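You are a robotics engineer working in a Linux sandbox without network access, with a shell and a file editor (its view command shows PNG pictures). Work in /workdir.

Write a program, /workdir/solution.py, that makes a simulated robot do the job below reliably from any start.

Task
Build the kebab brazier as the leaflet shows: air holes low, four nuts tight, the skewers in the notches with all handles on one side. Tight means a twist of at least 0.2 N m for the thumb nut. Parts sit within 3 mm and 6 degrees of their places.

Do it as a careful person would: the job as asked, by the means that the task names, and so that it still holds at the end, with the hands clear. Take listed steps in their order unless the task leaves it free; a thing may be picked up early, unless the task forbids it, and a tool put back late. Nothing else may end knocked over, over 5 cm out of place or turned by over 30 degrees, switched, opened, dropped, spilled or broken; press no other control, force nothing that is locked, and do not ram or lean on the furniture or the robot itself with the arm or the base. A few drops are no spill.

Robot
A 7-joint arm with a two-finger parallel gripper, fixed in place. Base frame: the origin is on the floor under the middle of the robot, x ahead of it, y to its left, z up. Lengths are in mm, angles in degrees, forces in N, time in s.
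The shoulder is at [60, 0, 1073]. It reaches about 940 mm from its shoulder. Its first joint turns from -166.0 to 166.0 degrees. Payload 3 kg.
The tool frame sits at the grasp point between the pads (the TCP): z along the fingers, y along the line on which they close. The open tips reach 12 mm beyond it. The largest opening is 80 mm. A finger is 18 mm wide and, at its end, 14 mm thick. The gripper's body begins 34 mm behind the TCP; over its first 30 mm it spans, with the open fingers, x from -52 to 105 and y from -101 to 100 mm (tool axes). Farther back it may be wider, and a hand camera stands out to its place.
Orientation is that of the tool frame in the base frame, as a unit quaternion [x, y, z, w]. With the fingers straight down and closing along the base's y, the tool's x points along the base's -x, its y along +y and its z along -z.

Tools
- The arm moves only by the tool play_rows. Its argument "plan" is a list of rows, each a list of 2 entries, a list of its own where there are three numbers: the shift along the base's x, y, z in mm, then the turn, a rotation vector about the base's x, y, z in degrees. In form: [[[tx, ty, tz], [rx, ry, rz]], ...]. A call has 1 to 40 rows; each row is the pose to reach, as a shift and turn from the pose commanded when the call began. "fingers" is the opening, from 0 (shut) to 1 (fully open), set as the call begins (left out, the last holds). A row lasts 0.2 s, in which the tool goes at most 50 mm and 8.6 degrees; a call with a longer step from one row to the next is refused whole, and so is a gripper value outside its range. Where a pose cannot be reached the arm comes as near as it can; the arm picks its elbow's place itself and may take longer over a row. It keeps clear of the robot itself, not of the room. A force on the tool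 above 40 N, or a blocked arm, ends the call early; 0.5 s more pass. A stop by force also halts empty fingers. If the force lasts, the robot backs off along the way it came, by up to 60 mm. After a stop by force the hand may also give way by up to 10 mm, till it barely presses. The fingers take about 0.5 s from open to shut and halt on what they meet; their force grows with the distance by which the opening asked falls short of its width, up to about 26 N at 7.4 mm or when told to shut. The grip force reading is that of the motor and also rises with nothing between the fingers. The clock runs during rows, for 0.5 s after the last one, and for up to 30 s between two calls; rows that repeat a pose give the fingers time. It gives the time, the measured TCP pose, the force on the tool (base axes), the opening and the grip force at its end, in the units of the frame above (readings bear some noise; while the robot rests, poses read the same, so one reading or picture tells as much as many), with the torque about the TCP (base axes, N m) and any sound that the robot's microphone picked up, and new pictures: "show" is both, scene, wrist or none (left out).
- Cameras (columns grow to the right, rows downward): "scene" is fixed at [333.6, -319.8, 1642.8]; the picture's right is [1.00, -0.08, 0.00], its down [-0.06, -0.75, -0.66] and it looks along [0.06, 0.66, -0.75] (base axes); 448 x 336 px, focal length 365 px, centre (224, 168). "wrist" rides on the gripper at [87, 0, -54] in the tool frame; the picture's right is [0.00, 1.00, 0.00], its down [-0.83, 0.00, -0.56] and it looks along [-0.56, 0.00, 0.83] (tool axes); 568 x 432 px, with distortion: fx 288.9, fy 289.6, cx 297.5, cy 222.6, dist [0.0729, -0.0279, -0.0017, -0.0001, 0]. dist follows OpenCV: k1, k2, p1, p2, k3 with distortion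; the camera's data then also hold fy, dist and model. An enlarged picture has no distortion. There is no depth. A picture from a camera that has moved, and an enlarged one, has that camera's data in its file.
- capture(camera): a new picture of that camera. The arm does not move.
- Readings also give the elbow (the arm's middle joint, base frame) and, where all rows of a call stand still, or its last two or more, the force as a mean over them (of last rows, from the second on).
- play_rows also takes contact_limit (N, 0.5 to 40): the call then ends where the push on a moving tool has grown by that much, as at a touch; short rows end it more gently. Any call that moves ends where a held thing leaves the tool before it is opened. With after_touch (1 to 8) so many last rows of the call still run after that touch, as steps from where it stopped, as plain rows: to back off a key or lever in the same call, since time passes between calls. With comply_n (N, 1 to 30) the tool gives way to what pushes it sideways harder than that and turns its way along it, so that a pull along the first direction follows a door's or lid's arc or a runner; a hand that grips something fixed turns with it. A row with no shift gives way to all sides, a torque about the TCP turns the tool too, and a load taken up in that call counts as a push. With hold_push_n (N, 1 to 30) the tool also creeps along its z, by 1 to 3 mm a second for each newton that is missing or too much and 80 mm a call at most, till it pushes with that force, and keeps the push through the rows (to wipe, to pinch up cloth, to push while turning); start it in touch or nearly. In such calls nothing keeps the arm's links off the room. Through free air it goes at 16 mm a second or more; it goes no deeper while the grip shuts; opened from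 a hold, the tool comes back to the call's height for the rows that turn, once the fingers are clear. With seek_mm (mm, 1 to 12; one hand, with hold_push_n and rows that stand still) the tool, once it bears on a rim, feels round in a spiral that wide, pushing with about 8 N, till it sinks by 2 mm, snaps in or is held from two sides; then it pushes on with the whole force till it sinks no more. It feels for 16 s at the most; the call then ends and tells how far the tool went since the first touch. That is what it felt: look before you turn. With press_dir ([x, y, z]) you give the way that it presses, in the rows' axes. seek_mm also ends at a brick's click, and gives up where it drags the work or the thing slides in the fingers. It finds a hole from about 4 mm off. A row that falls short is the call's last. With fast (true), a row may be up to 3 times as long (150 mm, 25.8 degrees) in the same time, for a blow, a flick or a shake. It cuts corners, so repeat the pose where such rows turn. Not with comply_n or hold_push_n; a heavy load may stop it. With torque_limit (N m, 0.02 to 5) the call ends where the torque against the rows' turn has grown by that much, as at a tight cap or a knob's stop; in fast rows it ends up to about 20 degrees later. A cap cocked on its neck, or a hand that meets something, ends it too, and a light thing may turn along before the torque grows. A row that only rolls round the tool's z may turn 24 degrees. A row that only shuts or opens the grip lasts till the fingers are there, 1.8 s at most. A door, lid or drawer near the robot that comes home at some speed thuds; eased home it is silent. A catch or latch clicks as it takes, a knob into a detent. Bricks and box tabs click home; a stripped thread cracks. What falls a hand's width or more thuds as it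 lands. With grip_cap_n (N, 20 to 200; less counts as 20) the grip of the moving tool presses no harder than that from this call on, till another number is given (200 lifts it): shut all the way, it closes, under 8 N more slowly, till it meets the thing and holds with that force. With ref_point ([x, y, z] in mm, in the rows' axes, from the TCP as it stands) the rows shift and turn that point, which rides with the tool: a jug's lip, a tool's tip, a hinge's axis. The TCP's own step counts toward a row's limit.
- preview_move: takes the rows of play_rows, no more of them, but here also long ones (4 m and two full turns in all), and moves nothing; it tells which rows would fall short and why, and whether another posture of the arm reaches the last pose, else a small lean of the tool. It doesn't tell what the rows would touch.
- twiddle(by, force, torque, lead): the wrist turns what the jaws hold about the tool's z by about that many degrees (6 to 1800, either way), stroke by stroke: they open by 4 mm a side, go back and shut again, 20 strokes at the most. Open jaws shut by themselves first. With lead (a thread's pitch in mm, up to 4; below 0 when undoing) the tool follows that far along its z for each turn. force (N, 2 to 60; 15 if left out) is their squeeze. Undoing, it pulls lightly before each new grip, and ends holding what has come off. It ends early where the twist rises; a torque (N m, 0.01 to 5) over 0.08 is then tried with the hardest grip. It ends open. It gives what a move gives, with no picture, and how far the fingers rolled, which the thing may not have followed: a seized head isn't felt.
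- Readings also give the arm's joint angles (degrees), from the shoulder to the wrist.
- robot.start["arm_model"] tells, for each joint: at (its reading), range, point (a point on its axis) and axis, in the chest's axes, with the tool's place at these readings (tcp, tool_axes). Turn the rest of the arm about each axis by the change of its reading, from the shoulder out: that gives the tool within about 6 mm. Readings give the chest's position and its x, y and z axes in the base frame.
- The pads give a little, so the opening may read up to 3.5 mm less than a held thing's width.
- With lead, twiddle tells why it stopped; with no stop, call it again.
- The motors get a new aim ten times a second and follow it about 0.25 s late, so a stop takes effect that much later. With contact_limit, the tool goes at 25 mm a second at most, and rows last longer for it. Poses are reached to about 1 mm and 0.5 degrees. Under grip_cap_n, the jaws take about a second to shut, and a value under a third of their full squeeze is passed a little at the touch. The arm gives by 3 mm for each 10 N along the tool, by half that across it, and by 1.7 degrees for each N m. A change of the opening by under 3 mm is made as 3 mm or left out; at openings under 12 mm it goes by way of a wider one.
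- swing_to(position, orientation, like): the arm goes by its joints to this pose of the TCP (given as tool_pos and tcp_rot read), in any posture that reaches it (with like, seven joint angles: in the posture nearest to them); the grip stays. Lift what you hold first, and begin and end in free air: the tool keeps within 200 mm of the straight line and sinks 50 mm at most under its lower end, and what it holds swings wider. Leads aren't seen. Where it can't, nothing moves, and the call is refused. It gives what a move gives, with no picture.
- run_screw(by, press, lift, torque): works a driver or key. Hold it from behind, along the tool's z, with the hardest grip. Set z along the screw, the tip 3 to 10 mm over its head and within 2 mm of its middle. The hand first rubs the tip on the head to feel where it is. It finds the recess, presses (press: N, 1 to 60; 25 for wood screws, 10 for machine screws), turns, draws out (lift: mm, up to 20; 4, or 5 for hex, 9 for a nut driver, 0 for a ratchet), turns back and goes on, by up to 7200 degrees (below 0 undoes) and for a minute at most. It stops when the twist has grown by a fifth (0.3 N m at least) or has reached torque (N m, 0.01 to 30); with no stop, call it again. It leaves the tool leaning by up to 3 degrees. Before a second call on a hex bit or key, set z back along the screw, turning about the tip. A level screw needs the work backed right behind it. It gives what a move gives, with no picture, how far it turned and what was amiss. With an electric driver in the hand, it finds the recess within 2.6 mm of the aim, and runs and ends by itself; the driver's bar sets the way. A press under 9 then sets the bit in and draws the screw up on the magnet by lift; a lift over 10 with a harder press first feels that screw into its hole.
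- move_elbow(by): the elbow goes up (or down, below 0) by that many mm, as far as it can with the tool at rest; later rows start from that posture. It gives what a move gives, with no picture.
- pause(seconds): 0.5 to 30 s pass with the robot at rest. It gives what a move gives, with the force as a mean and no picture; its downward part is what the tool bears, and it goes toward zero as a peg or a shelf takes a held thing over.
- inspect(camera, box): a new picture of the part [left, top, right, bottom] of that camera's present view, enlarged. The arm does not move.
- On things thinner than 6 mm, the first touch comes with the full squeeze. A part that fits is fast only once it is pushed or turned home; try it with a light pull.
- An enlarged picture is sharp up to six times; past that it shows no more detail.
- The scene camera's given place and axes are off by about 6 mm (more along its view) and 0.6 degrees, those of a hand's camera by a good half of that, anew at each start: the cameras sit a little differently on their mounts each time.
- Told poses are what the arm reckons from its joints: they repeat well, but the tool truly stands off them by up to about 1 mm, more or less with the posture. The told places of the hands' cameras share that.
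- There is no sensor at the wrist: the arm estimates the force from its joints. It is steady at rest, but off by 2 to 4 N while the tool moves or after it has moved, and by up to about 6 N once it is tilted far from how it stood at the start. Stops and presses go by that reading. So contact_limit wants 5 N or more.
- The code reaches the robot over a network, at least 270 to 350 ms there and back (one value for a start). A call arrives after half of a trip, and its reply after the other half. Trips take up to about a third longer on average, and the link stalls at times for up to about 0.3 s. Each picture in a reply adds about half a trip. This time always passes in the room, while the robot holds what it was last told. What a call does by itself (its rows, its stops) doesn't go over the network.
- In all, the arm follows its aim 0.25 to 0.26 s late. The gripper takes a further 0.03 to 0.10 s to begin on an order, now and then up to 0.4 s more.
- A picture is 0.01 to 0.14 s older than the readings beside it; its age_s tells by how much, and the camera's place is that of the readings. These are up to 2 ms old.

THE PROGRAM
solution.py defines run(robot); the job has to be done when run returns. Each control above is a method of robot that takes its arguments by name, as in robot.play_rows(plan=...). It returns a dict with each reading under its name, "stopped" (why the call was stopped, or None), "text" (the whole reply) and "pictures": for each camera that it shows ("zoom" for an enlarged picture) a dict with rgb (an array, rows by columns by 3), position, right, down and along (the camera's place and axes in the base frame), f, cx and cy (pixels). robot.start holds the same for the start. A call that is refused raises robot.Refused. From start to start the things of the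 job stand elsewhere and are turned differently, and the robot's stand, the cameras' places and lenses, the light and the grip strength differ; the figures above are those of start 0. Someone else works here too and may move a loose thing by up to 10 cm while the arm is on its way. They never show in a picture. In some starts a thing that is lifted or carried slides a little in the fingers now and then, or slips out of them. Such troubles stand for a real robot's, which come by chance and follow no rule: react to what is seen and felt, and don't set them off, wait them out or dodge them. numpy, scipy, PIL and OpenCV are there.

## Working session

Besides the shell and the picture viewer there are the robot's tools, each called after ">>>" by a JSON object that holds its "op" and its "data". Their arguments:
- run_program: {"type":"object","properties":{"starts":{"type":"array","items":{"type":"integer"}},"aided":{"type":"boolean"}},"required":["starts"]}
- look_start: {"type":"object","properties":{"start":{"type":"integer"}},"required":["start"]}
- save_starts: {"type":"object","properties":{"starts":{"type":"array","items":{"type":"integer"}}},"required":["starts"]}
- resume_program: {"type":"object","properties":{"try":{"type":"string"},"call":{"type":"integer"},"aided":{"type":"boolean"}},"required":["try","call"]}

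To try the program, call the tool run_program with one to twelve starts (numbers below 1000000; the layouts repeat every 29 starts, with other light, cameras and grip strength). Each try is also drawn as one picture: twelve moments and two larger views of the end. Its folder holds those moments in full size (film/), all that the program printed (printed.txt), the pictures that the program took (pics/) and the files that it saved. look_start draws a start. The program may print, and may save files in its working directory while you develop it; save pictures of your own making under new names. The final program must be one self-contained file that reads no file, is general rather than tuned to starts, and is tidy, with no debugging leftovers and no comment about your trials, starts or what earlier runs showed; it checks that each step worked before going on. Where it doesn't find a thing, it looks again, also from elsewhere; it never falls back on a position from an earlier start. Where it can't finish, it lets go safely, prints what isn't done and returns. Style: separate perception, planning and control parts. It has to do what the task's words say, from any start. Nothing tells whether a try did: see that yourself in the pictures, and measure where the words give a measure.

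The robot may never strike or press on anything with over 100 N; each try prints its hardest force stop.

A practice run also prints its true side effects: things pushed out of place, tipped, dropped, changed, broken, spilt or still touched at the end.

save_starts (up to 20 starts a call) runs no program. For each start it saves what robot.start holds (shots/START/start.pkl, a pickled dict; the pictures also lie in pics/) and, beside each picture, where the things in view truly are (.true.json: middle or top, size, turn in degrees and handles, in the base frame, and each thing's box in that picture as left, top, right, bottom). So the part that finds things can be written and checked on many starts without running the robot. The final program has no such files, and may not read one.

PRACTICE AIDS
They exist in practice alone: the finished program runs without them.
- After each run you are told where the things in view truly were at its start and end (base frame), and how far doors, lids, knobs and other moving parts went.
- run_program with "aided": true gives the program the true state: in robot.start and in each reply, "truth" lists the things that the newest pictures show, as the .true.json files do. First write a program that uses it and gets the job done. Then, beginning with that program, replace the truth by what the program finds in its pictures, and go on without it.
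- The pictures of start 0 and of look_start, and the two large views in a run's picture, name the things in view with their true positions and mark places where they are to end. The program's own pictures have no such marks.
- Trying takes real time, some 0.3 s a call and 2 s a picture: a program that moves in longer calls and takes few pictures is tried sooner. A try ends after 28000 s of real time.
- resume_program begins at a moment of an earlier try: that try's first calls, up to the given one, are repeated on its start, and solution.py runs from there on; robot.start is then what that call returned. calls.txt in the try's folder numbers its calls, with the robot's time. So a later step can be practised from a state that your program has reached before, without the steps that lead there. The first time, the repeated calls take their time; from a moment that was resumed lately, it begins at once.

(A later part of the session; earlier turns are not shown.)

```bash
cd /workdir && cat src/70_arm.py src/75_survey.py; cat dev/tail_log.py dev/tail_notight.py dev/res.sh dev/rec.py
```

```text
# ----------------------------------------------------------------------------
# Control: the arm and the gripper
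# ----------------------------------------------------------------------------

class Arm:
    """Moves to absolute poses and keeps the latest readings."""

    FULL_OPENING = 80.0
    ROW_TIME = 0.2
    MOST_ROWS = 40

    def __init__(self, robot):
        self.robot = robot
        self.kinematics = Kinematics(robot.start)
        self.read(robot.start)
        self.aim = self.pose.copy()

    def read(self, reply):
        self.pose = pose(reply["tool_pos"], Rotation.from_quat(reply["tcp_rot"]).as_matrix())
        self.joints = np.array(reply["joint angles"], float)
        self.opening = reply["opening"]
        self.stopped = reply.get("stopped")

    def order(self, control, aim, **arguments):
        try:
            self.read(control(**arguments))
        except self.robot.Refused as refusal:
            raise Setback(f"the robot refused a move: {refusal}") from refusal
        self.aim = self.pose.copy() if self.stopped or aim is None else aim.copy()

    def swing(self, tool):
        """Go by the joints to a pose; row by row along the same way if the robot finds none."""
        joints = self.kinematics.solve(tool)
        try:
            self.order(self.robot.swing_to, tool, position=tool[:3, 3].tolist(), like=joints.tolist(),
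                       orientation=Rotation.from_matrix(tool[:3, :3]).as_quat().tolist())
        except Setback:
            self.trace(self.kinematics.way(self.joints, joints, 2.5)[1:] + [tool])
        if not self.stopped:
            self.order(self.robot.pause, tool, seconds=0.5)

    def play(self, poses, opening=None, **options):
        if opening is not None:
            options["fingers"] = float(np.clip(opening / self.FULL_OPENING, 0, 1))
        plan = [[(row[:3, 3] - self.aim[:3, 3]).tolist(), rotation_between(self.aim, row).tolist()] for row in poses]
        self.order(self.robot.play_rows, poses[-1], plan=plan, **options)

    def trace(self, poses):
        for first in range(0, len(poses), self.MOST_ROWS):
            self.play(poses[first:first + self.MOST_ROWS])
            if self.stopped:
                break

    def slide(self, tool, speed=120.0, **options):
        """Go straight to a pose, easing in and out."""
        rows = max(distance(self.aim, tool) / (speed * self.ROW_TIME), angle(self.aim, tool) / 5.0, 1.0)
        rows = min(int(np.ceil(rows)), self.MOST_ROWS - 1)
        shares = 0.5 - 0.5 * np.cos(np.pi * np.arange(1, rows + 1) / rows)
        self.play([blend(self.aim, tool, share) for share in shares] + [tool], **options)

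    def set_opening(self, width):
        """A stop by force halts the fingers too, so they are told again."""
        for _ in range(3):
            self.play([self.aim] * 4, opening=width)
            if not self.stopped:
                break

    def feel(self, width):
        """Bear down on a rim and feel round for the way in."""
        self.play([self.aim] * 3, hold_push_n=8, seek_mm=width, press_dir=[0, 0, -1])
        self.aim = self.pose.copy()

    def pinch(self):
        """Shut the fingers with their tips pressed on what lies under them."""
        for opening, rows in ((None, 3), (0, 7)):
            self.play([self.aim] * rows, opening, hold_push_n=6, press_dir=[0, 0, -1])
            self.aim = self.pose.copy()

    def twiddle(self, **arguments):
        self.order(self.robot.twiddle, None, **arguments)


class Eye:
    """The camera on the hand."""

    def __init__(self, robot, arm):
        self.robot = robot
        self.arm = arm
        self.lens = View(robot.start["pictures"]["wrist"])
        self.mount = inverse(arm.pose) @ self.lens.told
        self.correction = np.eye(4)
        self.balance = np.ones(3)

    def shoot(self, part=None):
        """A picture, or an enlarged part of it, placed by the tool's own reading."""
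        if part is None:
            picture = self.robot.capture(camera="wrist")["pictures"]["wrist"]
        else:
            picture = self.robot.inspect(camera="wrist", box=part)["pictures"]["zoom"]
        return Shot(dict(picture, position=(self.arm.pose @ self.mount)[:3, 3]), self.arm.pose, self.arm.opening)

    def view(self, shot):
        return View(shot.picture, self.correction, self.balance, finger_solid(shot.opening).at(shot.tool))

    def look(self):
        return self.view(self.shoot())

    def look_closely(self, points, margin=40):
        """A view that is enlarged round some points."""
        whole = self.lens.size
        pixels = self.lens.pixels(transform(inverse(self.arm.pose @ self.mount @ self.correction), points))
        pixels = np.clip(pixels, margin, whole - margin)
        share = np.max((np.ptp(pixels, axis=0) + 2 * margin) / whole)
        if share > 0.85:
            return self.look()
        first = np.clip((pixels.min(0) + pixels.max(0) - whole * share) / 2, 0, whole * (1 - share))
        return self.view(self.shoot(np.r_[first, first + whole * share].astype(int).tolist()))
# ----------------------------------------------------------------------------
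# Control: the first look over the table
# ----------------------------------------------------------------------------

Station = namedtuple("Station", "aside radius yaw pitch")
FIRST_STATIONS = [[Station(aside, 600, 180, 17) for aside in group]
                  for group in ((20, 0, -20), (-45, 45), (70, -70), (-95, 95))]
MAIN_STATIONS = [Station(-46, 610, 180, 17), Station(-20, 480, 180, 25), Station(20, 480, 180, 25),
                 Station(44, 600, 180, 17), Station(24, 720, 335, 22), Station(-24, 720, 335, 22)]
SPARE_STATIONS = [Station(-55, 720, 300, 22), Station(-55, 460, 180, 25), Station(0, 440, 180, 28),
                  Station(55, 460, 180, 25), Station(50, 720, 300, 22), Station(0, 720, 335, 22)]


class Surveyor:
    """Looks the table over, calibrates the hand's camera and builds the scene."""

    HEIGHT = 330.0

    def __init__(self, robot, arm, eye):
        self.robot = robot
        self.arm = arm
        self.eye = eye
        self.kinematics = arm.kinematics

    def visit(self, tools):
        shots = []
        for tool in tools:
            if self.kinematics.solve(tool) is not None:
                self.arm.swing(tool)
                shots.append(self.eye.shoot())
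        return shots

    def station_poses(self, stations, centre):
        middle = self.kinematics.azimuth(centre)
        foot = np.r_[self.kinematics.shoulder[:2], centre[2] + self.HEIGHT]
        return [downward(foot + radius * heading(middle + aside), middle + aside + yaw, pitch)
                for aside, radius, yaw, pitch in stations]

    def seek_base(self):
        centre = work_centre(self.robot.start["pictures"]["scene"])
        if centre is None:
            centre = np.r_[self.arm.pose[:2, 3], np.mean(TABLE_HEIGHTS)]
        shots = []
        for stations in FIRST_STATIONS:
            shots += self.visit(self.station_poses(stations, np.r_[centre[:2], self.kinematics.shoulder[2] - self.HEIGHT]))
            self.eye.balance = table_balance([shot.picture for shot in shots], centre)
            pads = pad_view(shots, self.eye.balance)
            self.eye.correction = inverse(pads.told) @ pads.pose
            base = find_base([self.eye.view(shot) for shot in shots], centre)
            if base is not None:
                return shots, base
        raise Setback("the base is nowhere to be seen")

    def survey(self):
        if self.arm.opening < Arm.FULL_OPENING - 2:
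            self.arm.set_opening(Arm.FULL_OPENING)
        shots, base = self.seek_base()
        centre = base[:3, 3]
        azimuth = self.kinematics.azimuth(centre)
        shots += self.visit(self.station_poses(MAIN_STATIONS, centre))
        shots += self.visit([downward(centre + (0, 0, 255) + 20 * heading(azimuth + yaw), azimuth + yaw, 14)
                             for yaw in (345, 270, 180, 95)])
        self.eye.balance = table_balance([shot.picture for shot in shots], centre)
        views = [self.eye.view(shot) for shot in shots]
        self.eye.correction, base = calibrate(views, pad_view(shots, self.eye.balance), shots[0], base)
        scene = Scene(max(BASE.twins(base), key=lambda twin: twin[:3, 1] @ heading(azimuth)))
        scene.take_stock(views)
        if scene.missing():
            shots = self.visit(self.station_poses(SPARE_STATIONS, centre))
            views += [self.eye.view(shot) for shot in shots]
            scene.take_stock(views)
        if scene.missing():
            scene.take_stock(views, 0.6)
        if RACK in scene.missing():
            raise Setback("the rack of plates is nowhere to be seen")
        scene.lost = [Thing(kind, scene.base.pose) for kind in scene.missing() if kind in STEPS
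                      for _ in range(STOCK[kind] - len(scene.of_kind(kind)))]
        return scene
import pickle, time, traceback, sys
LOG=open('out.txt','w'); REC=dict(shots=[],events=[]); G={}
np.set_printoptions(suppress=True,precision=1,linewidth=220)
def P(*a): print('%4.0f'%G.get('clock',0),*a,file=LOG,flush=True)
NAMES={'post':'corner post','rail':'notched rail','grate':'coal grate','skewer':'short skewer','long plate':'long plate','short plate':'short plate','nut':'thumb nut'}
def terr(kind,frame):
    T=[t for t in G.get('truth') or [] if t['name']==NAMES.get(kind.name)]
    if not T: return ''
    c=transform(frame,kind.middle); t=min(T,key=lambda t:np.linalg.norm(c-t['centre']))
    return 'ERR %s yaw %.1f tilt %.0f/%s'%(c-t['centre'],wrap(yaw_of(frame)-t['yaw']-(90 if kind is SKEWER else 0),360/kind.folds),tilt_of(frame),t.get('tilt'))
def six(a,b):
    d=inverse(a)@b; return np.r_[d[:3,3],rotation_between(np.eye(4),d)]
class Spy:
    def __init__(s,r): s.r=r; s.start=r.start; s.Refused=r.Refused; s.n=0
    def __getattr__(s,name):
        f=getattr(s.r,name)
        def call(**k):
            s.n+=1; rep=f(**k); G['clock']=rep.get('clock',G.get('clock',0)); G['n']=s.n; G['rep']=rep
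            if name in('capture','inspect'): G['truth']=rep.get('truth')
            if name=='twiddle': P('  twiddle',k,'rolled',rep.get('fingers rolled'),'z %.1f'%(rep['tool_pos'][2]-740),rep['stopped'])
            elif rep.get('stopped') and 'contact_limit' not in k: P('  STOP',name,rep['stopped'],np.array(rep['tool_pos']))
            if 'thud' in rep['text'] or 'crack' in rep['text']: P('  SOUND',[l for l in rep['text'].split('\n') if 'thud' in l or 'crack' in l])
            return rep
        return call
def wrapm(cls,name,before=None,after=None):
    f=getattr(cls,name) if isinstance(cls,type) else globals()[name]
    def g(*a,**k):
        if before: before(*a,**k)
        r=f(*a,**k)
        if after: after(r,*a,**k)
        return r
    if isinstance(cls,type): setattr(cls,name,g)
    else: globals()[name]=g
def snap(sc): return [(t.kind.name,t.pose.copy(),t.carrier and t.carrier.kind.name) for t in sc.things]
def ev(what,thing,fit,sc=None,**k): REC['events'].append(dict(what=what,shot=len(REC['shots'])-1,kind=thing.kind.name,guess=thing.pose.copy(),fit=tuple(fit),scene=sc and snap(sc),**k))
def pitch(t): return round(np.degrees(np.arctan2(t[2,0],-t[2,2])))
def pd(p): return 'w%d x%d p%d r%d>p%d r%d t%d'%(p.grip.width,p.grip.tool[0,3],pitch(p.pick.tool),roll_of(p.pick.tool),pitch(p.place.tool),roll_of(p.place.tool),tilt_of(p.place.frame))
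def state(sc,eye):
    T=sc.things+sc.lost
    return dict(things=snap(sc),lost=[(t.kind.name,t.pose,None) for t in sc.lost],extra=[dict(fallen=t.fallen,tight=t.tight,home=t.home) for t in T],ground=sc.ground,table=sc.table,corr=eye.correction,bal=eye.balance,mount=eye.mount)
def on_shot(r,eye,*a):
    G['eye']=eye; REC['shots'].append(dict(n=G['n'],pic={k:v for k,v in r.picture.items() if k!='rgb'},tool=r.tool,opening=r.opening,truth=G.get('truth')))
def on_plan(h,p):
    pickle.dump(state(h.scene,h.eye),open('state%d.pkl'%G['n'],'wb'))
    Bi=inverse(h.scene.base.pose); G['Bi']=Bi
    P('PLAN #%d'%G['n'],p.action,p.thing.kind.name,transform(Bi,p.thing.pose[:3,3]).round(),'->',transform(Bi,p.place.frame[:3,3]).round(),pd(p),'cost %.0f'%p.cost,'open',p.pick.opening,p.place.opening)
def on_look(b,t):
    st=state(b.scene,b.eye); st['suspect']=(t.kind.name,t.pose,t.fallen,b.scene.things.index(t) if t in b.scene.things else None); pickle.dump(st,open('state%d.pkl'%G['n'],'wb'))
def on_review(sc,views,t):
    REC.setdefault('reviews',[]).append(dict(shots=[s['n'] for s in REC['shots'][-len(views):]],scene=snap(sc),lost=[(x.kind.name,x.pose) for x in sc.lost],suspect=(t.kind.name,t.pose.copy(),sc.things.index(t) if t in sc.things else None),ground=sc.ground)); G['quiet']=True; P('REVIEW #%d'%G['n'],t.kind.name)
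def on_settle(r,sc,t,frame,views):
    G['truth']=[x for s in REC['shots'][-len(views):] for x in s['truth'] or []]
    P('  FOUND',t.kind.name,transform(inverse(sc.base.pose),t.centre).round(),'tilt %.0f'%tilt_of(t.pose),t.carrier and t.carrier.kind.name,terr(t.kind,t.pose))
wrapm(Eye,'shoot',after=on_shot)
wrapm(Handler,'carry_out',before=on_plan)
wrapm(None,'track_standing',after=lambda r,sc,t,v,s,held=None:(ev('standing',t,r,sc,held=held and (held.frames,held.halves)),P('  chk' if G.get('quiet') else '  see #%d'%G['n'],t.kind.name,'%d/%d'%r[1:],six(t.pose,r.pose)[[0,1,3,5]],terr(t.kind,r.pose))))
wrapm(None,'track_carrier',after=lambda r,sc,c,v,held=NOTHING,asides=():(ev('base',c,r,sc,held=(held.frames,held.halves)),P('  '+c.kind.name,'#%d'%G['n'],'%d/%d'%r[1:],six(c.pose,r.pose)[[0,1,5]])))
wrapm(None,'review',before=on_review,after=lambda r,sc,v,t:(G.update(quiet=False),sc.lost and P('  LOST',[x.kind.name for x in sc.lost],[(x['centre'],x.get('tilt')) for s in REC['shots'][-len(v):][:1] for x in s['truth'] or [] if x['name']==NAMES[sc.lost[0].kind.name]])))
wrapm(None,'settle',after=on_settle)
wrapm(None,'seek_fallen',after=lambda r,sc,k,*a:P('  seek',k.name,'%d/%d'%r[1:]))
wrapm(Builder,'look_into',before=on_look)
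wrapm(None,'track_held',after=lambda r,sc,t,v,tool,*a:(ev('held',t,r),P('  held #%d'%G['n'],'%d/%d'%r[1:],six(tool,r.pose@inverse(t.pose)@tool),terr(t.kind,r.pose))))
wrapm(Handler,'inspect',before=lambda h,t:P('  inspect',terr(t.kind,t.pose)))
wrapm(Handler,'lower',after=lambda r,h,tool,push:P('  lower',push,'gap %.1f'%r,'F',np.array(G['rep']['wrist_force']),'o',h.arm.opening,(h.arm.stopped or '')[:30]))
wrapm(Arm,'feel',after=lambda r,a,w:P('  feel',G['rep'].get('the tool went since the first touch'),(a.stopped or '')[17:70]))
wrapm(Handler,'grasp',after=lambda r,h,p:P('  grasped',h.arm.opening))
wrapm(Builder,'note',before=lambda b,s:P('SETBACK #%d'%G['n'],s,[transform(inverse(b.scene.base.pose),t.centre).round() for t in s.suspects[:2]]))
def final_report(sc,T):
    Bi=inverse(sc.base.pose); out=[]
    for kind in STEPS:
        for t in T or []:
            if t['name']==NAMES[kind.name]:
                c=transform(Bi,t['centre']); e=min((c-transform(s,kind.middle) for s in SEATS[kind]),key=np.linalg.norm); out.append('%s %.1f t%s'%(kind.name[:5],np.linalg.norm(e),t.get('tilt')))
    P('FINAL',out)
plain_run=run
def run(robot):
    t0=time.process_time()
    try: plain_run(Spy(robot))
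    except Exception: P(traceback.format_exc()); raise
    finally:
        P('END cpu %.0f'%(time.process_time()-t0))
        if 'eye' in G: REC.update(corr=G['eye'].correction,bal=G['eye'].balance)
        REC['start']={k:v for k,v in robot.start.items()}; pickle.dump(REC,open('rec.pkl','wb'))
def _tighten(self,plan): plan.thing.tight=True
Handler.tighten=_tighten
#!/bin/bash
# usage: dev/res.sh RUN STATE [extra tails] -> builds a resuming solution and prints the call number
cd /workdir; run=$1; st=$2; shift 2
echo "RESUME=('$run',$st)" > tmp/tail_where.py
python3 dev/build.py dev/tail_log.py "$@" dev/tail_resume.py tmp/tail_where.py
t=$(grep -m1 "\(PLAN\|SETBACK\) #$st " runs/$run/out.txt | awk '{print $1}')
awk -v t=$t -v s=$st '$2>t-0.6 && $2<t+0.6 && $1<=s' runs/$run/calls.txt
import sys; sys.path.insert(0,'/workdir/dev')
from off import *
from PIL import Image
KINDS={k.name:k for k in (BASE,POST,GRATE,RAIL,NUT,SKEWER,LONG_PLATE,SHORT_PLATE,RACK,REST,LEAFLET)}
NAMES['nut']='thumb nut'
class Rec:
    def __init__(s,run):
        s.dir=f'/workdir/runs/{run}'; s.d=pickle.load(open(s.dir+'/rec.pkl','rb')); s.shots={x['n']:x for x in s.d['shots']}; s.events=s.d['events']
        for e in s.events: e['n']=s.d['shots'][e['shot']]['n']
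    def shot(s,n):
        import glob
        x=s.shots[n]; F=sorted((g for g in glob.glob(s.dir+'/pics/*.png') if '/000_' not in g),key=lambda g:int(g.split('/')[-1].split('_')[0])); f=F[len(F)-len(s.shots)+list(s.shots).index(n)]
        return Shot(dict(x['pic'],rgb=np.array(Image.open(f).convert('RGB'))),x['tool'],x['opening'])
    def view(s,n):
        x=s.shot(n); return View(x.picture,s.d['corr'],s.d['bal'],finger_solid(x.opening).at(x.tool))
    def scene(s,e):
        th=[Thing(KINDS[k],p) for k,p,c in e['scene']]; sc=Scene(th[0].pose); sc.things=th; sc.base=th[0]
        for t,(k,p,c) in zip(th,e['scene']): t.carrier=c and [u for u in th if u.kind.name==c][0]
        return sc
def review_case(R,i):
    r=R.d['reviews'][i]; sc=R.scene(r); sc.ground=r['ground']; sc.lost=[Thing(KINDS[k],p) for k,p in r['lost']]
    k,p,j=r['suspect']; t=sc.things[j] if j is not None else next((x for x in sc.lost if np.allclose(x.pose,p)),None) or Thing(KINDS[k],p)
    if j is None: t.fallen=True
    return sc,[R.view(n) for n in r['shots']],t,[x for n in r['shots'] for x in R.shots[n]['truth'] or []]
def load_state(run,call):
    st=pickle.load(open(f'/workdir/runs/{run}/state{call}.pkl','rb')); start=pickle.load(open(f'/workdir/runs/{run}/rec.pkl','rb'))['start']
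    th=[Thing(KINDS[k],p) for k,p,c in st['things']]; sc=Scene(th[0].pose); sc.things=th; sc.base=th[0]; sc.ground=st['ground']; sc.table=st['table']
    for t,(k,p,c) in zip(th,st['things']): t.carrier=c and [u for u in th if u.kind.name==c][0]
    for t,extra in zip(th,st.get('extra',[])): t.__dict__.update(extra)
    return Planner(Kinematics(start),sc)
def plan_view(sc,out='/workdir/tmp/a.png',extra=(),k=1.0):
    pts=np.vstack([t.skin for t in sc.things])[:,:2]; lo=np.minimum(pts.min(0),0)-40; hi=pts.max(0)+40; im=np.full((*((hi-lo)*k).astype(int)[::-1],3),255,np.uint8)
    px=lambda p:np.int32(np.c_[p[:,0]-lo[0],hi[1]-p[:,1]]*k)
    for r in (500,650,800): cv2.circle(im,tuple(px(np.array([[60,0]]))[0].tolist()),int(r*k),(200,200,200))
    for s,col in [(t.solid,(0,0,255) if t.fallen else (0,0,0)) for t in sc.things]+[(e,(255,0,0)) for e in extra]:
        for c in s.corners(): cv2.polylines(im,[cv2.convexHull(px(c))],True,col)
    if out: cv2.imwrite(out,im)
    return im
def survey_case(run):
    import re
    R=Rec(run); first=int(re.search(r'(?:PLAN|SETBACK) #(\d+)',open(R.dir+'/out.txt').read()).group(1))
    ns=[n for n in R.shots if n<=first]; st=pickle.load(open(f'{R.dir}/state{first}.pkl','rb'))
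    truth={}
    for n in ns:
        for t in R.shots[n]['truth'] or []: truth[t['name'],tuple(np.round(t['centre']))]=t
    return R,[R.view(n) for n in ns],st,list(truth.values())
def any_survey(run):
    if run[:3] in('018','019'):
        corr,bal,B,things,st=pickle.load(open(f'/workdir/tmp/scene{run.split("start")[-1]}.pkl','rb'))
        shots=[Shot(*s) for s in pickle.load(open(f'/workdir/runs/{run}/survey.pkl','rb'))['shots']]
        return [View(x.picture,corr,bal,finger_solid(x.opening).at(x.tool)) for x in shots],B,st['truth']
    R,vs,st,T=survey_case(run); return vs,st['things'][0][1],T
```

```bash
cd /workdir && grep -n "PLAN\|SETBACK" runs/040_start71/out.txt | head -40; sed -n '/PLAN.*long plate/,$p' runs/040_start71/out.txt | cut -c1-170 | head -110
```

```text
1:  58 PLAN #39 seat post [  58. -109.    0.] -> [115.  55.  18.] w22 x0 p13 r0>p13 r0 t0 cost 5 open 42.0 35.0
6:  89 SETBACK #48 the post slipped out [array([  58., -109.,   53.])]
28: 114 PLAN #62 seat post [  58. -109.    0.] -> [115.  55.  18.] w22 x0 p-13 r0>p-13 r0 t0 cost 5 open 42.0 35.0
37: 158 PLAN #82 seat post [-104. -103.    0.] -> [115. -55.  18.] w22 x0 p13 r0>p13 r0 t0 cost 5 open 37.0 35.0
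46: 211 PLAN #107 seat post [-167. -118.    0.] -> [-115.   55.   18.] w22 x0 p13 r0>p13 r0 t0 cost 5 open 42.0 35.0
55: 249 PLAN #127 seat post [-105. -192.    0.] -> [-115.  -55.   18.] w22 x0 p13 r0>p13 r0 t0 cost 5 open 42.0 35.0
64: 286 PLAN #147 seat long plate [-266.   57.    5.] -> [ -0. -55.  18.] w3 x27 p0 r0>p0 r0 t0 cost 0 open 23.0 16.0
79: 326 PLAN #169 seat long plate [-266.   99.    5.] -> [ 0. 55. 18.] w3 x36 p-6 r4>p-6 r0 t0 cost 14 open 23.0 16.0
125: 510 SETBACK #264 the long plate does not go in [array([-266.,   57.,   10.])]
154: 570 PLAN #292 turn short plate [-330.   14.    5.] -> [-327.   14.    5.] w3 x0 p0 r0>p0 r0 t0 cost 1 open 23.0 16.0
175: 634 PLAN #324 turn short plate [-203.   13.    5.] -> [-206.   13.    5.] w3 x0 p0 r0>p0 r0 t0 cost 1 open 23.0 16.0
197: 695 PLAN #356 turn short plate [-205.   13.    5.] -> [-205.   13.    5.] w3 x0 p0 r4>p0 r0 t0 cost 1 open 23.0 16.0
221: 772 PLAN #393 turn short plate [-206.   13.    5.] -> [-205.   13.    5.] w3 x0 p0 r0>p0 r0 t0 cost 1 open 23.0 16.0
243: 840 PLAN #425 turn short plate [-205.   12.    5.] -> [-205.   12.    5.] w3 x0 p0 r0>p0 r0 t0 cost 1 open 23.0 16.0
267: 919 PLAN #462 turn short plate [-206.   12.    5.] -> [-205.   12.    5.] w3 x0 p0 r0>p0 r0 t0 cost 1 open 23.0 16.0
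289: 984 PLAN #494 turn short plate [-205.   12.    5.] -> [-205.   12.    5.] w3 x0 p0 r4>p0 r0 t0 cost 1 open 23.0 16.0
296:1013 SETBACK #503 the short plate slipped out [array([-205.,   14.,   56.])]
310:1037 PLAN #518 turn short plate [-206.   12.    5.] -> [-205.   12.    5.] w3 x0 p6 r7>p6 r0 t0 cost 3 open 23.0 16.0
335:1125 PLAN #560 turn short plate [-206.   12.    5.] -> [-205.   12.    5.] w3 x0 p6 r1>p6 r0 t0 cost 2 open 23.0 16.0
357:1194 PLAN #592 turn short plate [-205.   12.    5.] -> [-205.   12.    5.] w3 x0 p6 r0>p6 r0 t0 cost 2 open 23.0 16.0
381:1273 PLAN #629 turn short plate [-206.   12.    5.] -> [-205.   12.    5.] w3 x0 p6 r0>p6 r0 t0 cost 2 open 23.0 16.0
407:1360 PLAN #671 turn short plate [-206.   12.    5.] -> [-205.   12.    5.] w3 x0 p6 r5>p6 r0 t0 cost 3 open 23.0 16.0
431:1437 PLAN #708 turn short plate [-206.   12.    5.] -> [-205.   12.    5.] w3 x0 p6 r0>p6 r0 t0 cost 2 open 23.0 16.0
453:1503 PLAN #740 turn short plate [-206.   12.    5.] -> [-205.   12.    5.] w3 x0 p6 r0>p6 r0 t0 cost 2 open 23.0 16.0
475:1569 PLAN #772 turn short plate [-205.   11.    5.] -> [-205.   11.    5.] w3 x0 p6 r0>p6 r0 t0 cost 2 open 23.0 16.0
497:1639 PLAN #804 turn short plate [-205.   12.    5.] -> [-206.   12.    5.] w3 x0 p6 r0>p6 r0 t0 cost 2 open 23.0 16.0
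520:1718 PLAN #841 turn short plate [-206.   11.    5.] -> [-205.   11.    5.] w3 x0 p6 r0>p6 r0 t0 cost 2 open 23.0 16.0
544:1797 PLAN #878 turn short plate [-206.   11.    5.] -> [-205.   11.    5.] w3 x0 p6 r0>p6 r0 t0 cost 2 open 23.0 16.0
566:1863 PLAN #910 turn short plate [-206.   11.    5.] -> [-206.   11.    5.] w3 x0 p6 r0>p6 r0 t0 cost 2 open 23.0 16.0
591:1993 SETBACK #971 the short plate slipped out [array([-206.,   11.,   65.])]
604:2016 PLAN #985 turn long plate [-267.   87.   21.] -> [-335.   55.  113.] w60 x0 p-20 r0>p70 r0 t90 cost 41 open 80.0 73.0
610:2064 SETBACK #1005 there is no free way for the arm [array([-267.,   57.,   20.])]
630:2084 PLAN #1018 turn long plate [-265.   87.   20.] -> [-335.   56.  113.] w60 x0 p-26 r0>p64 r0 t90 cost 43 open 80.0 73.0
655:2181 SETBACK #1057 no long plate can be taken [array([-264.,   50.,   32.])]
676:2217 PLAN #1069 seat long plate [-260.    0.    3.] -> [-0. 55. 18.] w3 x27 p-6 r12>p-6 r0 t0 cost 4 open 23.0 16.0
679:2247 SETBACK #1079 the fingers did not close on the long plate [array([-258.,   11.,   32.])]
700:2271 PLAN #1094 seat long plate [-261.    0.    3.] -> [ 0. 55. 18.] w3 x27 p0 r12>p0 r0 t0 cost 5 open 23.0 16.0
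703:2302 SETBACK #1104 the fingers did not close on the long plate [array([-260.,    9.,   32.])]
724:2327 PLAN #1119 seat long plate [-261.   -0.    3.] -> [-0. 55. 18.] w3 x27 p21 r12>p21 r0 t0 cost 6 open 23.0 16.0
729:2353 SETBACK #1126 the hand did not get round the long plate [array([-262.,   11.,   32.])]
 286 PLAN #147 seat long plate [-266.   57.    5.] -> [ -0. -55.  18.] w3 x27 p0 r0>p0 r0 t0 cost 0 open 23.0 16.0
 291   rack #150 426/512 [-0.4  0.  -0.2]
 291   see #150 long plate 263/280 [ 0.4 -0.  -0.1 -0.1] ERR [ 0.8 -2.1 -0.3] yaw -0.2 tilt 0/0
 293   rack #152 555/611 [-0.2  0.5 -0.1]
 293   see #152 long plate 335/380 [-0.  -0.  -0.5 -0. ] ERR [ 0.9 -1.9 -0.3] yaw -0.3 tilt 1/0
 300   grasped 2.3
 309   base #160 140/151 [-0.   0.1 -0. ]
 309   see #160 post 58/68 [ 0.2 -0.3  0.   0.2] ERR [-0.2 -0.1 -0.3] yaw 0.2 tilt 0/0
 309   see #160 post 8/14 [ 0.6 -0.3  0.   0.3] ERR [-0.3 -0.8 -0.3] yaw 0.2 tilt 0/0
 311   held #162 231/231 [-1.4 -0.   0.9 -0.2  0.2  0. ] ERR [-0.4 -0.4 -0.5] yaw -0.1 tilt 0/0
 316   lower 6 gap -2.8 F [ 1.1 -0.1 -0.2] o 2.3 
 316   held #165 227/227 [ 0.1 -0.  -0.1  0.2  0.  -0. ] ERR [-0.5 -0.  -1.1] yaw -0.0 tilt 0/0
 322   lower 6 gap -0.6 F [ 0.1 -2.2  4.2] o 2.3 
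 326   inspect ERR [ -0.9   0.1 -53.3] yaw 0.1 tilt 0/0
 326   see #169 long plate 216/232 [-0.  -0.1  0.  -0.1] ERR [ 0.  -0.9 -0.3] yaw 0.0 tilt 0/0
 326 PLAN #169 seat long plate [-266.   99.    5.] -> [ 0. 55. 18.] w3 x36 p-6 r4>p-6 r0 t0 cost 14 open 23.0 16.0
 331   rack #172 611/694 [-0.5  0.1 -0.1]
 331   see #172 long plate 253/272 [-0.7  0.  -0.2 -0.1] ERR [-0.1 -0.7 -0.3] yaw -0.2 tilt 0/0
 334   rack #174 656/752 [-0.5  0.3 -0.2]
 334   see #174 long plate 292/332 [-0.2 -0.1  0.  -0. ] ERR [-0.3 -0.6 -0.3] yaw -0.2 tilt 0/0
 340   grasped 2.3
 350   base #182 14/38 [-0.6  1.   0. ]
 350   see #182 post 46/63 [-0.3 -0.3  0.   0.2] ERR [-0.4 -0.5 -0.3] yaw 0.1 tilt 0/0
 350   see #182 post 21/21 [ 0.3 -0.8  0.   2.2] ERR [-0.2 -1.4 -0.3] yaw 2.1 tilt 0/0
 352   held #184 227/235 [ 0.   0.1  0.6 -0.1 -0.2 -0.1] ERR [-0.1 -0.6 -0.8] yaw 0.1 tilt 0/0
 357   lower 6 gap -3.1 F [-0.1  0.2 -2. ] o 2.3 
 357   held #187 194/200 [-0.7 -0.9 -4.5  0.8 -3.7  0.7] ERR [-0.4  1.9  6.5] yaw -0.6 tilt 4/0
 361   held #190 240/252 [ 1.   0.9  4.3 -0.7  3.6 -0.7] ERR [-0.5 -0.3 -0.1] yaw -0.1 tilt 4/4
 367   lower 6 gap -2.6 F [ 0.1  0.3 -1.3] o 2.3 
 367   held #193 195/200 [-0.7 -0.8 -4.4  0.8 -3.6  0.6] ERR [-0.   2.5  6.8] yaw -0.5 tilt 3/1
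 371   held #196 256/256 [ 1.1 -1.1  4.6 -0.5  4.   1. ] ERR [ 2.8  1.1 -0.8] yaw -2.1 tilt 4/4
 376   lower 6 gap 3.9 F [-0.4  0.  -2.3] o 2.3 stopped in row 7: the force on
 376   held #199 207/210 [-0.2  0.3 -2.3  0.2 -2.  -0.3] ERR [1.1 2.3 2.3] yaw -1.8 tilt 2/0
 379   lower 6 gap 56.0 F [ 1.  -1.   0.2] o 2.3 stopped in row 4: the force on
 381   lower 11 gap 46.6 F [-0.1 -0.4 -2.6] o 2.3 stopped in row 5: the force on
 384   held #204 248/253 [ 0.5  1.6  2.4 -0.6 -2.6 -1.2] ERR [-0.3 -0.3 -0.8] yaw 0.1 tilt 3/3
 389   lower 6 gap -3.1 F [-0.2  0.9 -0.7] o 2.3 
 389   held #207 195/200 [-0.3 -0.4 -3.9  0.9 -3.2  0.2] ERR [-0.5  0.9  4.6] yaw -0.2 tilt 3/0
 393   held #210 253/256 [ 0.4  0.3  3.9 -0.7  3.2 -0.2] ERR [ 0.2  0.1 -1.6] yaw 0.1 tilt 3/3
 399   lower 6 gap -3.3 F [-0.3 -1.2 -1.8] o 2.3 
 399   held #213 193/204 [-0.3 -0.2 -4.6  0.8 -3.7  0.2] ERR [-0.6  1.9  5.3] yaw -0.1 tilt 4/0
 403   held #216 258/262 [ 0.6  0.4  4.5 -0.9  3.7 -0.2] ERR [ 0.  -0.2 -1. ] yaw 0.2 tilt 4/4
 409   lower 6 gap 2.4 F [-2.   0.4 -0.1] o 2.3 stopped in row 7: the force on
 409   held #219 192/201 [-0.2 -0.3 -4.6  0.9 -3.8  0.2] ERR [-0.7  1.3  6. ] yaw 0.1 tilt 4/0
 419   rack #224 612/641 [-0.7 -0.9 -0.3]
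 422   held #226 258/261 [ 2.3  0.7 -3.7 -0.5  2.5 -0.1] ERR [ 1.3 -2.5  8. ] yaw 0.0 tilt 4/4
 430   lower 6 gap 19.2 F [-1.4 -1.1 -0.7] o 2.3 
 434   held #231 238/240 [-0.   0.   0.1  0.   0.1  0. ] ERR [ 1.1 -2.6  7.3] yaw -0.5 tilt 6/5
 442   lower 6 gap 19.2 F [-0.8  0.  -1.7] o 2.3 
 446   held #236 233/236 [ 0.1  0.   0.8 -0.1  2.7  0. ] ERR [ 1.4 -1.6  8.4] yaw 0.2 tilt 5/4
 454   lower 6 gap 26.4 F [-0.4  1.2 -1. ] o 2.3 stopped in row 17: the force o
 457   held #241 238/240 [ 0.6  0.6 -2.  -0.1 -0.  -0.3] ERR [ 1.1 -3.8  9.8] yaw 0.5 tilt 4/3
 465   lower 6 gap 25.2 F [-1.3 -0.5 -1.2] o 2.3 stopped in row 14: the force o
 468   held #246 233/235 [-0.3 -0.5  1.8  0.1  1.4  0.2] ERR [ 1.1 -2.7  8.8] yaw 0.2 tilt 2/2
 476   lower 6 gap 23.0 F [ 0.  -0.1 -1.1] o 2.3 stopped in row 15: the force o
 479   held #251 233/235 [ 0.1  0.  -0.1 -0.   0.7 -0.1] ERR [ 1.9 -2.1  9. ] yaw 0.2 tilt 0/2
 487   lower 6 gap 22.8 F [-0.6 -0.4 -0.7] o 2.3 stopped in row 14: the force o
 490   held #256 89/240 [ 0.2 -0.6  0.5 -0.6 -0.2 -0.5] ERR [ 1.4 -2.1  7.5] yaw 0.8 tilt 0/2
 497   lower 6 gap 22.7 F [-0.3 -0.1 -1.4] o 2.3 stopped in row 14: the force o
 500   held #261 52/270 [ 0.8 -0.6  5.8 -0.3 -1.8 -0.4] ERR [ 1.1 -1.9  4.4] yaw 0.8 tilt 0/2
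 508   lower 6 gap 22.4 F [-0.9  0.1 -1.8] o 2.3 stopped in row 14: the force o
 510 SETBACK #264 the long plate does not go in [array([-266.,   57.,   10.])]
 516   lower 8 gap 24.5 F [-0.2 -0.8 -0.4] o 2.3 stopped in row 15: the force o
 540 REVIEW #280 rack
 540   base #280 218/252 [-0.3  0.4 -0. ]
 540   rack #280 1026/2526 [-0.4 -1.9 -0.4]
 540   rack #280 761/3493 [ 0.8  1.4 -0. ]
 540   chk grate 2577/3104 [ 0.4  0.3  0.  -0.1] ERR [ 0.2 -1.3 -0.8] yaw 0.3 tilt 0/0
 540   chk short plate 316/426 [-0.1 -0.  -0.8  0.1] ERR [ 0.3 -1.3 -0.3] yaw -0.4 tilt 1/0
 540   chk short plate 367/430 [-0.5 -0.  -0.9  0.1] ERR [-0.2 -1.3 -0.3] yaw -0.4 tilt 1/0
 540   chk long plate 246/1022 [-1.   1.9 -0.   0.6] ERR [26.2 22.9 37.7] yaw 0.8 tilt 0/90
 540   seek long plate 560/669
 540   chk long plate 184/1024 [ 0.9  0.7  0.  -0.9] ERR [26.6 20.7 37.7] yaw -0.6 tilt 0/90
 540   chk long plate 26/191 [ 0.  -2.6  0.   0.6] ERR [75.9 75.1 -0.3] yaw 0.5 tilt 0/0
 540   chk long plate 148/950 [-0.6  0.1 -3.9 -0.3] ERR [-0.  -2.1 13.6] yaw 0.2 tilt 4/90
 540   chk long plate 225/954 [ 0.1 -0.1  1.9  0.5] ERR [28.1 24.6 13.7] yaw 1.0 tilt 2/90
 540   FOUND long plate [-267.   58.   21.] tilt 90 None ERR [-0.1 -1.1 -0.7] yaw 0.3 tilt 90/90
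 570 REVIEW #292 long plate
 570   base #292 230/258 [ 0.1 -0.   0. ]
 570   rack #292 1711/3158 [-0.1  0.1  0. ]
 570   chk grate 2550/3113 [ 0.  -0.2  0.   0. ] ERR [ 0.3 -1.2 -0.8] yaw 0.3 tilt 0/0
 570   chk short plate 318/426 [ 0.1 -0.   0.1 -0.1] ERR [ 0.3 -1.3 -0.3] yaw -0.5 tilt 1/0
 570   chk short plate 374/430 [ 0.  -0.   0.2  0. ] ERR [-0.3 -1.2 -0.3] yaw -0.4 tilt 1/0
 570   chk long plate 202/242 [-0.  -0.6  0.  -0.2] ERR [-0.2 -0.9 -0.3] yaw -0.0 tilt 0/0
 570   seek long plate 565/671
 570   chk long plate 539/625 [-0.  0. -0.  0.] ERR [-0.1 -1.1 -0.7] yaw 0.3 tilt 90/90
 570   chk long plate 24/186 [ 0.  -2.9  0.   0.3] ERR [75.8 74.8 -0.3] yaw 0.3 tilt 0/0
 570   chk long plate 145/950 [-0.8  0.  -3.8 -0.2] ERR [-0.2 -1.8 13.6] yaw 0.3 tilt 4/90
 570   chk long plate 195/960 [ 2.6 -0.1  2.   0.7] ERR [29.9 23.1 13.7] yaw 1.2 tilt 2/90
 570   FOUND long plate [-267.   58.   21.] tilt 90 None ERR [-0.1 -1.1 -0.7] yaw 0.3 tilt 90/90
 570 PLAN #292 turn short plate [-330.   14.    5.] -> [-327.   14.    5.] w3 x0 p0 r0>p0 r0 t0 cost 1 open 23.0 16.0
 584   rack #295 409/511 [-0.6 -0.6 -0.1]
 584   see #295 short plate 124/136 [-0.3 -0.   0.3 -0. ] ERR [ 0.  -1.2 -0.3] yaw -0.5 tilt 0/0
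 586   rack #297 556/668 [ 0.  -0.1  0. ]
 586   see #297 short plate 150/184 [ 0.2  0.  -0.4 -0. ] ERR [ 0.3 -1.2 -0.3] yaw -0.6 tilt 1/0
 593   grasped 2.3
 599   rack #305 436/492 [-0.  -0.4 -0.1]
 601   held #307 224/224 [-0.4 -0.   1.5 -0.1  0.7  0. ] ERR [ 0.6 -0.3 -2.3] yaw 0.3 tilt 1/0
 610   lower 6 gap -1.3 F [-0.9  0.5  2.5] o 2.3 
 634 REVIEW #324 short plate
 634   rack #324 1658/2316 [-0.5 -0.1 -0. ]
 634   chk grate 2680/3132 [-0.1  0.2  0.  -0. ] ERR [ 0.3 -1.4 -0.8] yaw 0.3 tilt 0/0
 634   chk short plate 375/444 [ 0.2  0.1  0.  -0. ] ERR [-0.5 -1.1 -0.3] yaw -0.4 tilt 1/0
 634   chk long plate 562/679 [-0. -0. -0.  0.] ERR [-0.1 -1.  -0.7] yaw 0.3 tilt 90/90
 634   seek short plate 134/150
 634   chk short plate 334/424 [ 0.   0.1  0.2 -0.1] ERR [ 0.2 -0.8 -0.3] yaw 0.4 tilt 0/0
 634   chk short plate 29/212 [ 0.  -0.5  0.   0.1] ERR [ 52.9 -73.   12.7] yaw -89.9 tilt 0/0
 634   chk short plate 0/0 [0. 0. 0. 0.] ERR [ 215.2 -235.3   12.7] yaw 90.0 tilt 0/0
 634   chk short plate 337/426 [ 3.4  0.   0.2 -0.1] ERR [ 0.  -0.7 -0.3] yaw 0.4 tilt 0/0
 634   chk short plate 171/412 [ 0.1 -0.   0.3 -0. ] ERR [ 1.3  0.3 -9.2] yaw 0.5 tilt 2/0
```

```bash
cd /workdir && cat src/10_geometry.py | sed -n 1,200p | grep -n "^def \|^class \|    def " ; cat src/45_scene.py | sed -n 1,100p
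```

```text
9:def pose(position=(0, 0, 0), rotation=None):
17:def shift(x=0.0, y=0.0, z=0.0):
21:def turn(x=0.0, y=0.0, z=0.0):
26:def level_pose(x, y, z, yaw):
30:def nudge(step):
35:def inverse(frame):
39:def transform(frame, points):
43:def about(point, frame):
48:def rotation_between(start, end):
53:def distance(first, second):
57:def angle(first, second):
61:def blend(start, end, share):
66:def bearing(vector):
70:def yaw_of(frame):
74:def tilt_of(frame):
78:def lean_of(tool):
83:def roll_of(frame):
88:def heading(degrees):
92:def wrap(degrees, period=360.0):
96:def unit(vector):
100:def downward(position, yaw, pitch=0.0, roll=0.0):
105:def box(xs, ys, zs):
109:def lathe(*rings, centre=(0, 0), sides=24):
116:def placed(frame, shape):
120:def both(value):
124:def spaced(low, high, step):
128:class Solid:
131:    def __init__(self, frames, halves):
136:    def of(cls, *extents):
141:    def union(cls, solids):
145:    def __add__(self, other):
148:    def at(self, frame):
151:    def grown(self, margin):
154:    def local(self, points):
157:    def corners(self):
160:    def skin(self, step):
169:    def gap(self, columns):
176:    def contains(self, points):
179:    def hides(self, eye, points, margin=0.0):
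190:def lowest(solid):
# ----------------------------------------------------------------------------
# Perception: what stands where on the table
# ----------------------------------------------------------------------------

STOCK = {BASE: 1, GRATE: 1, RAIL: 2, RACK: 1, REST: 1, POST: 4, NUT: 4, LEAFLET: 1, SKEWER: 5}
TABLE_HEIGHTS = (640.0, 860.0)


def nearest_views(views, point, count=5):
    showing = [view for view in views if sample(view.clear(), view.project(point)).item() > 0.5]
    return sorted(showing, key=lambda view: np.linalg.norm(view.position - point))[:count]


def likeness(views, colour, points):
    """How much some points look like a colour, as a mean over the pictures that show them."""
    shown, alike = np.sum([(sample(view.clear(), view.project(points)).sum(),
                            sample(view.cue(colour.likeness) * view.clear(), view.project(points)).sum())
                           for view in views], axis=0)
    return alike / max(shown, 1e-6)


def break_in_edge(views, frame):
    """How much the gleaming edge along a frame's x fades at the origin, as between two plates."""
    gap, flanks = (transform(frame, box(xs, (-1, 0, 1), [0])) for xs in (spaced(-8, 8, 4), (-40, -32, -24, 24, 32, 40)))
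    return likeness(views, GLEAM, flanks) - likeness(views, GLEAM, gap)


def work_centre(picture):
    """Roughly where the job lies, from the red and brass things in the scene camera's picture."""
    rgb = picture["rgb"].reshape(-1, 3).astype(float)
    view = View(picture, balance=1 / np.median(rgb, axis=0))
    pixels = np.argwhere((view.cue(RED.likeness) > 0.5) | (view.cue(BRASS.likeness) > 0.5))[:, ::-1]
    points = view.at_height(pixels, np.mean(TABLE_HEIGHTS) + 20)
    points = points[np.abs(np.linalg.norm(points[:, :2], axis=1) - 650) < 350]
    if len(points) < 10:
        return None
    crowd = cKDTree(points).query_ball_point(points, 300)
    return np.median(points[max(crowd, key=len)], axis=0)


def find_base(views, centre):
    """The base's pose, which also tells the table's height."""
    found = []
    for height in spaced(*TABLE_HEIGHTS, 20):
        space = ColourSpace(views, (*centre[:2], height), 550, 24, cell=5.0)
        found += space.search(BASE.patches, np.eye(4), BASE.folds, least=0.5)[:1]
    for _, guess in sorted(found, key=lambda entry: -entry[0])[:3]:
        fit = fit_pose(nearest_views(views, guess[:3, 3]), BASE.features, guess, (15, 15, 20, 0, 0, 5), 20)
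        if fit.support > 0.3:
            return fit.pose
    return None


class Scene:
    """The things that have been found, those that have been lost, and the ground: the part of the table that they span."""

    def __init__(self, base):
        self.table = base[2, 3]
        self.base = Thing(BASE, base)
        self.things = [self.base]
        self.lost = []
        self.ground = np.zeros((0, 2), np.float32)

    def supposing(self, gone=(), added=()):
        """The scene as it would be after a change."""
        scene = copy(self)
        scene.things = [thing for thing in self.things if thing not in gone] + list(added)
        return scene

    @property
    def rack(self):
        return self.of_kind(RACK)[0]

    @property
    def top(self):
        """How high over the table the parts reach."""
        return max(np.max(thing.solid.corners(), axis=(0, 1))[2] for thing in self.of_kind(BASE, *STEPS)) - self.table

    def of_kind(self, *kinds):
        return [thing for thing in self.things if thing.kind in kinds]

    def solid(self, *without):
        return Solid.union([thing.solid for thing in self.things if thing not in without])

    def loose(self, *kinds):
        return [thing for thing in self.of_kind(*kinds) if thing.carrier is not self.base]

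    def is_over_base(self, thing):
        return bool(np.all(np.abs(transform(inverse(self.base.pose), thing.centre)[:2]) < BASE.size[:2] / 2))

    def riders(self, carrier):
        return [thing for thing in self.things if thing.carrier is carrier]

    def move(self, thing, frame):
        for rider in self.riders(thing):
            rider.pose = frame @ inverse(thing.pose) @ rider.pose
        thing.pose = frame

    def missing(self):
        return [kind for kind, count in STOCK.items() if len(self.of_kind(kind)) < count]
```

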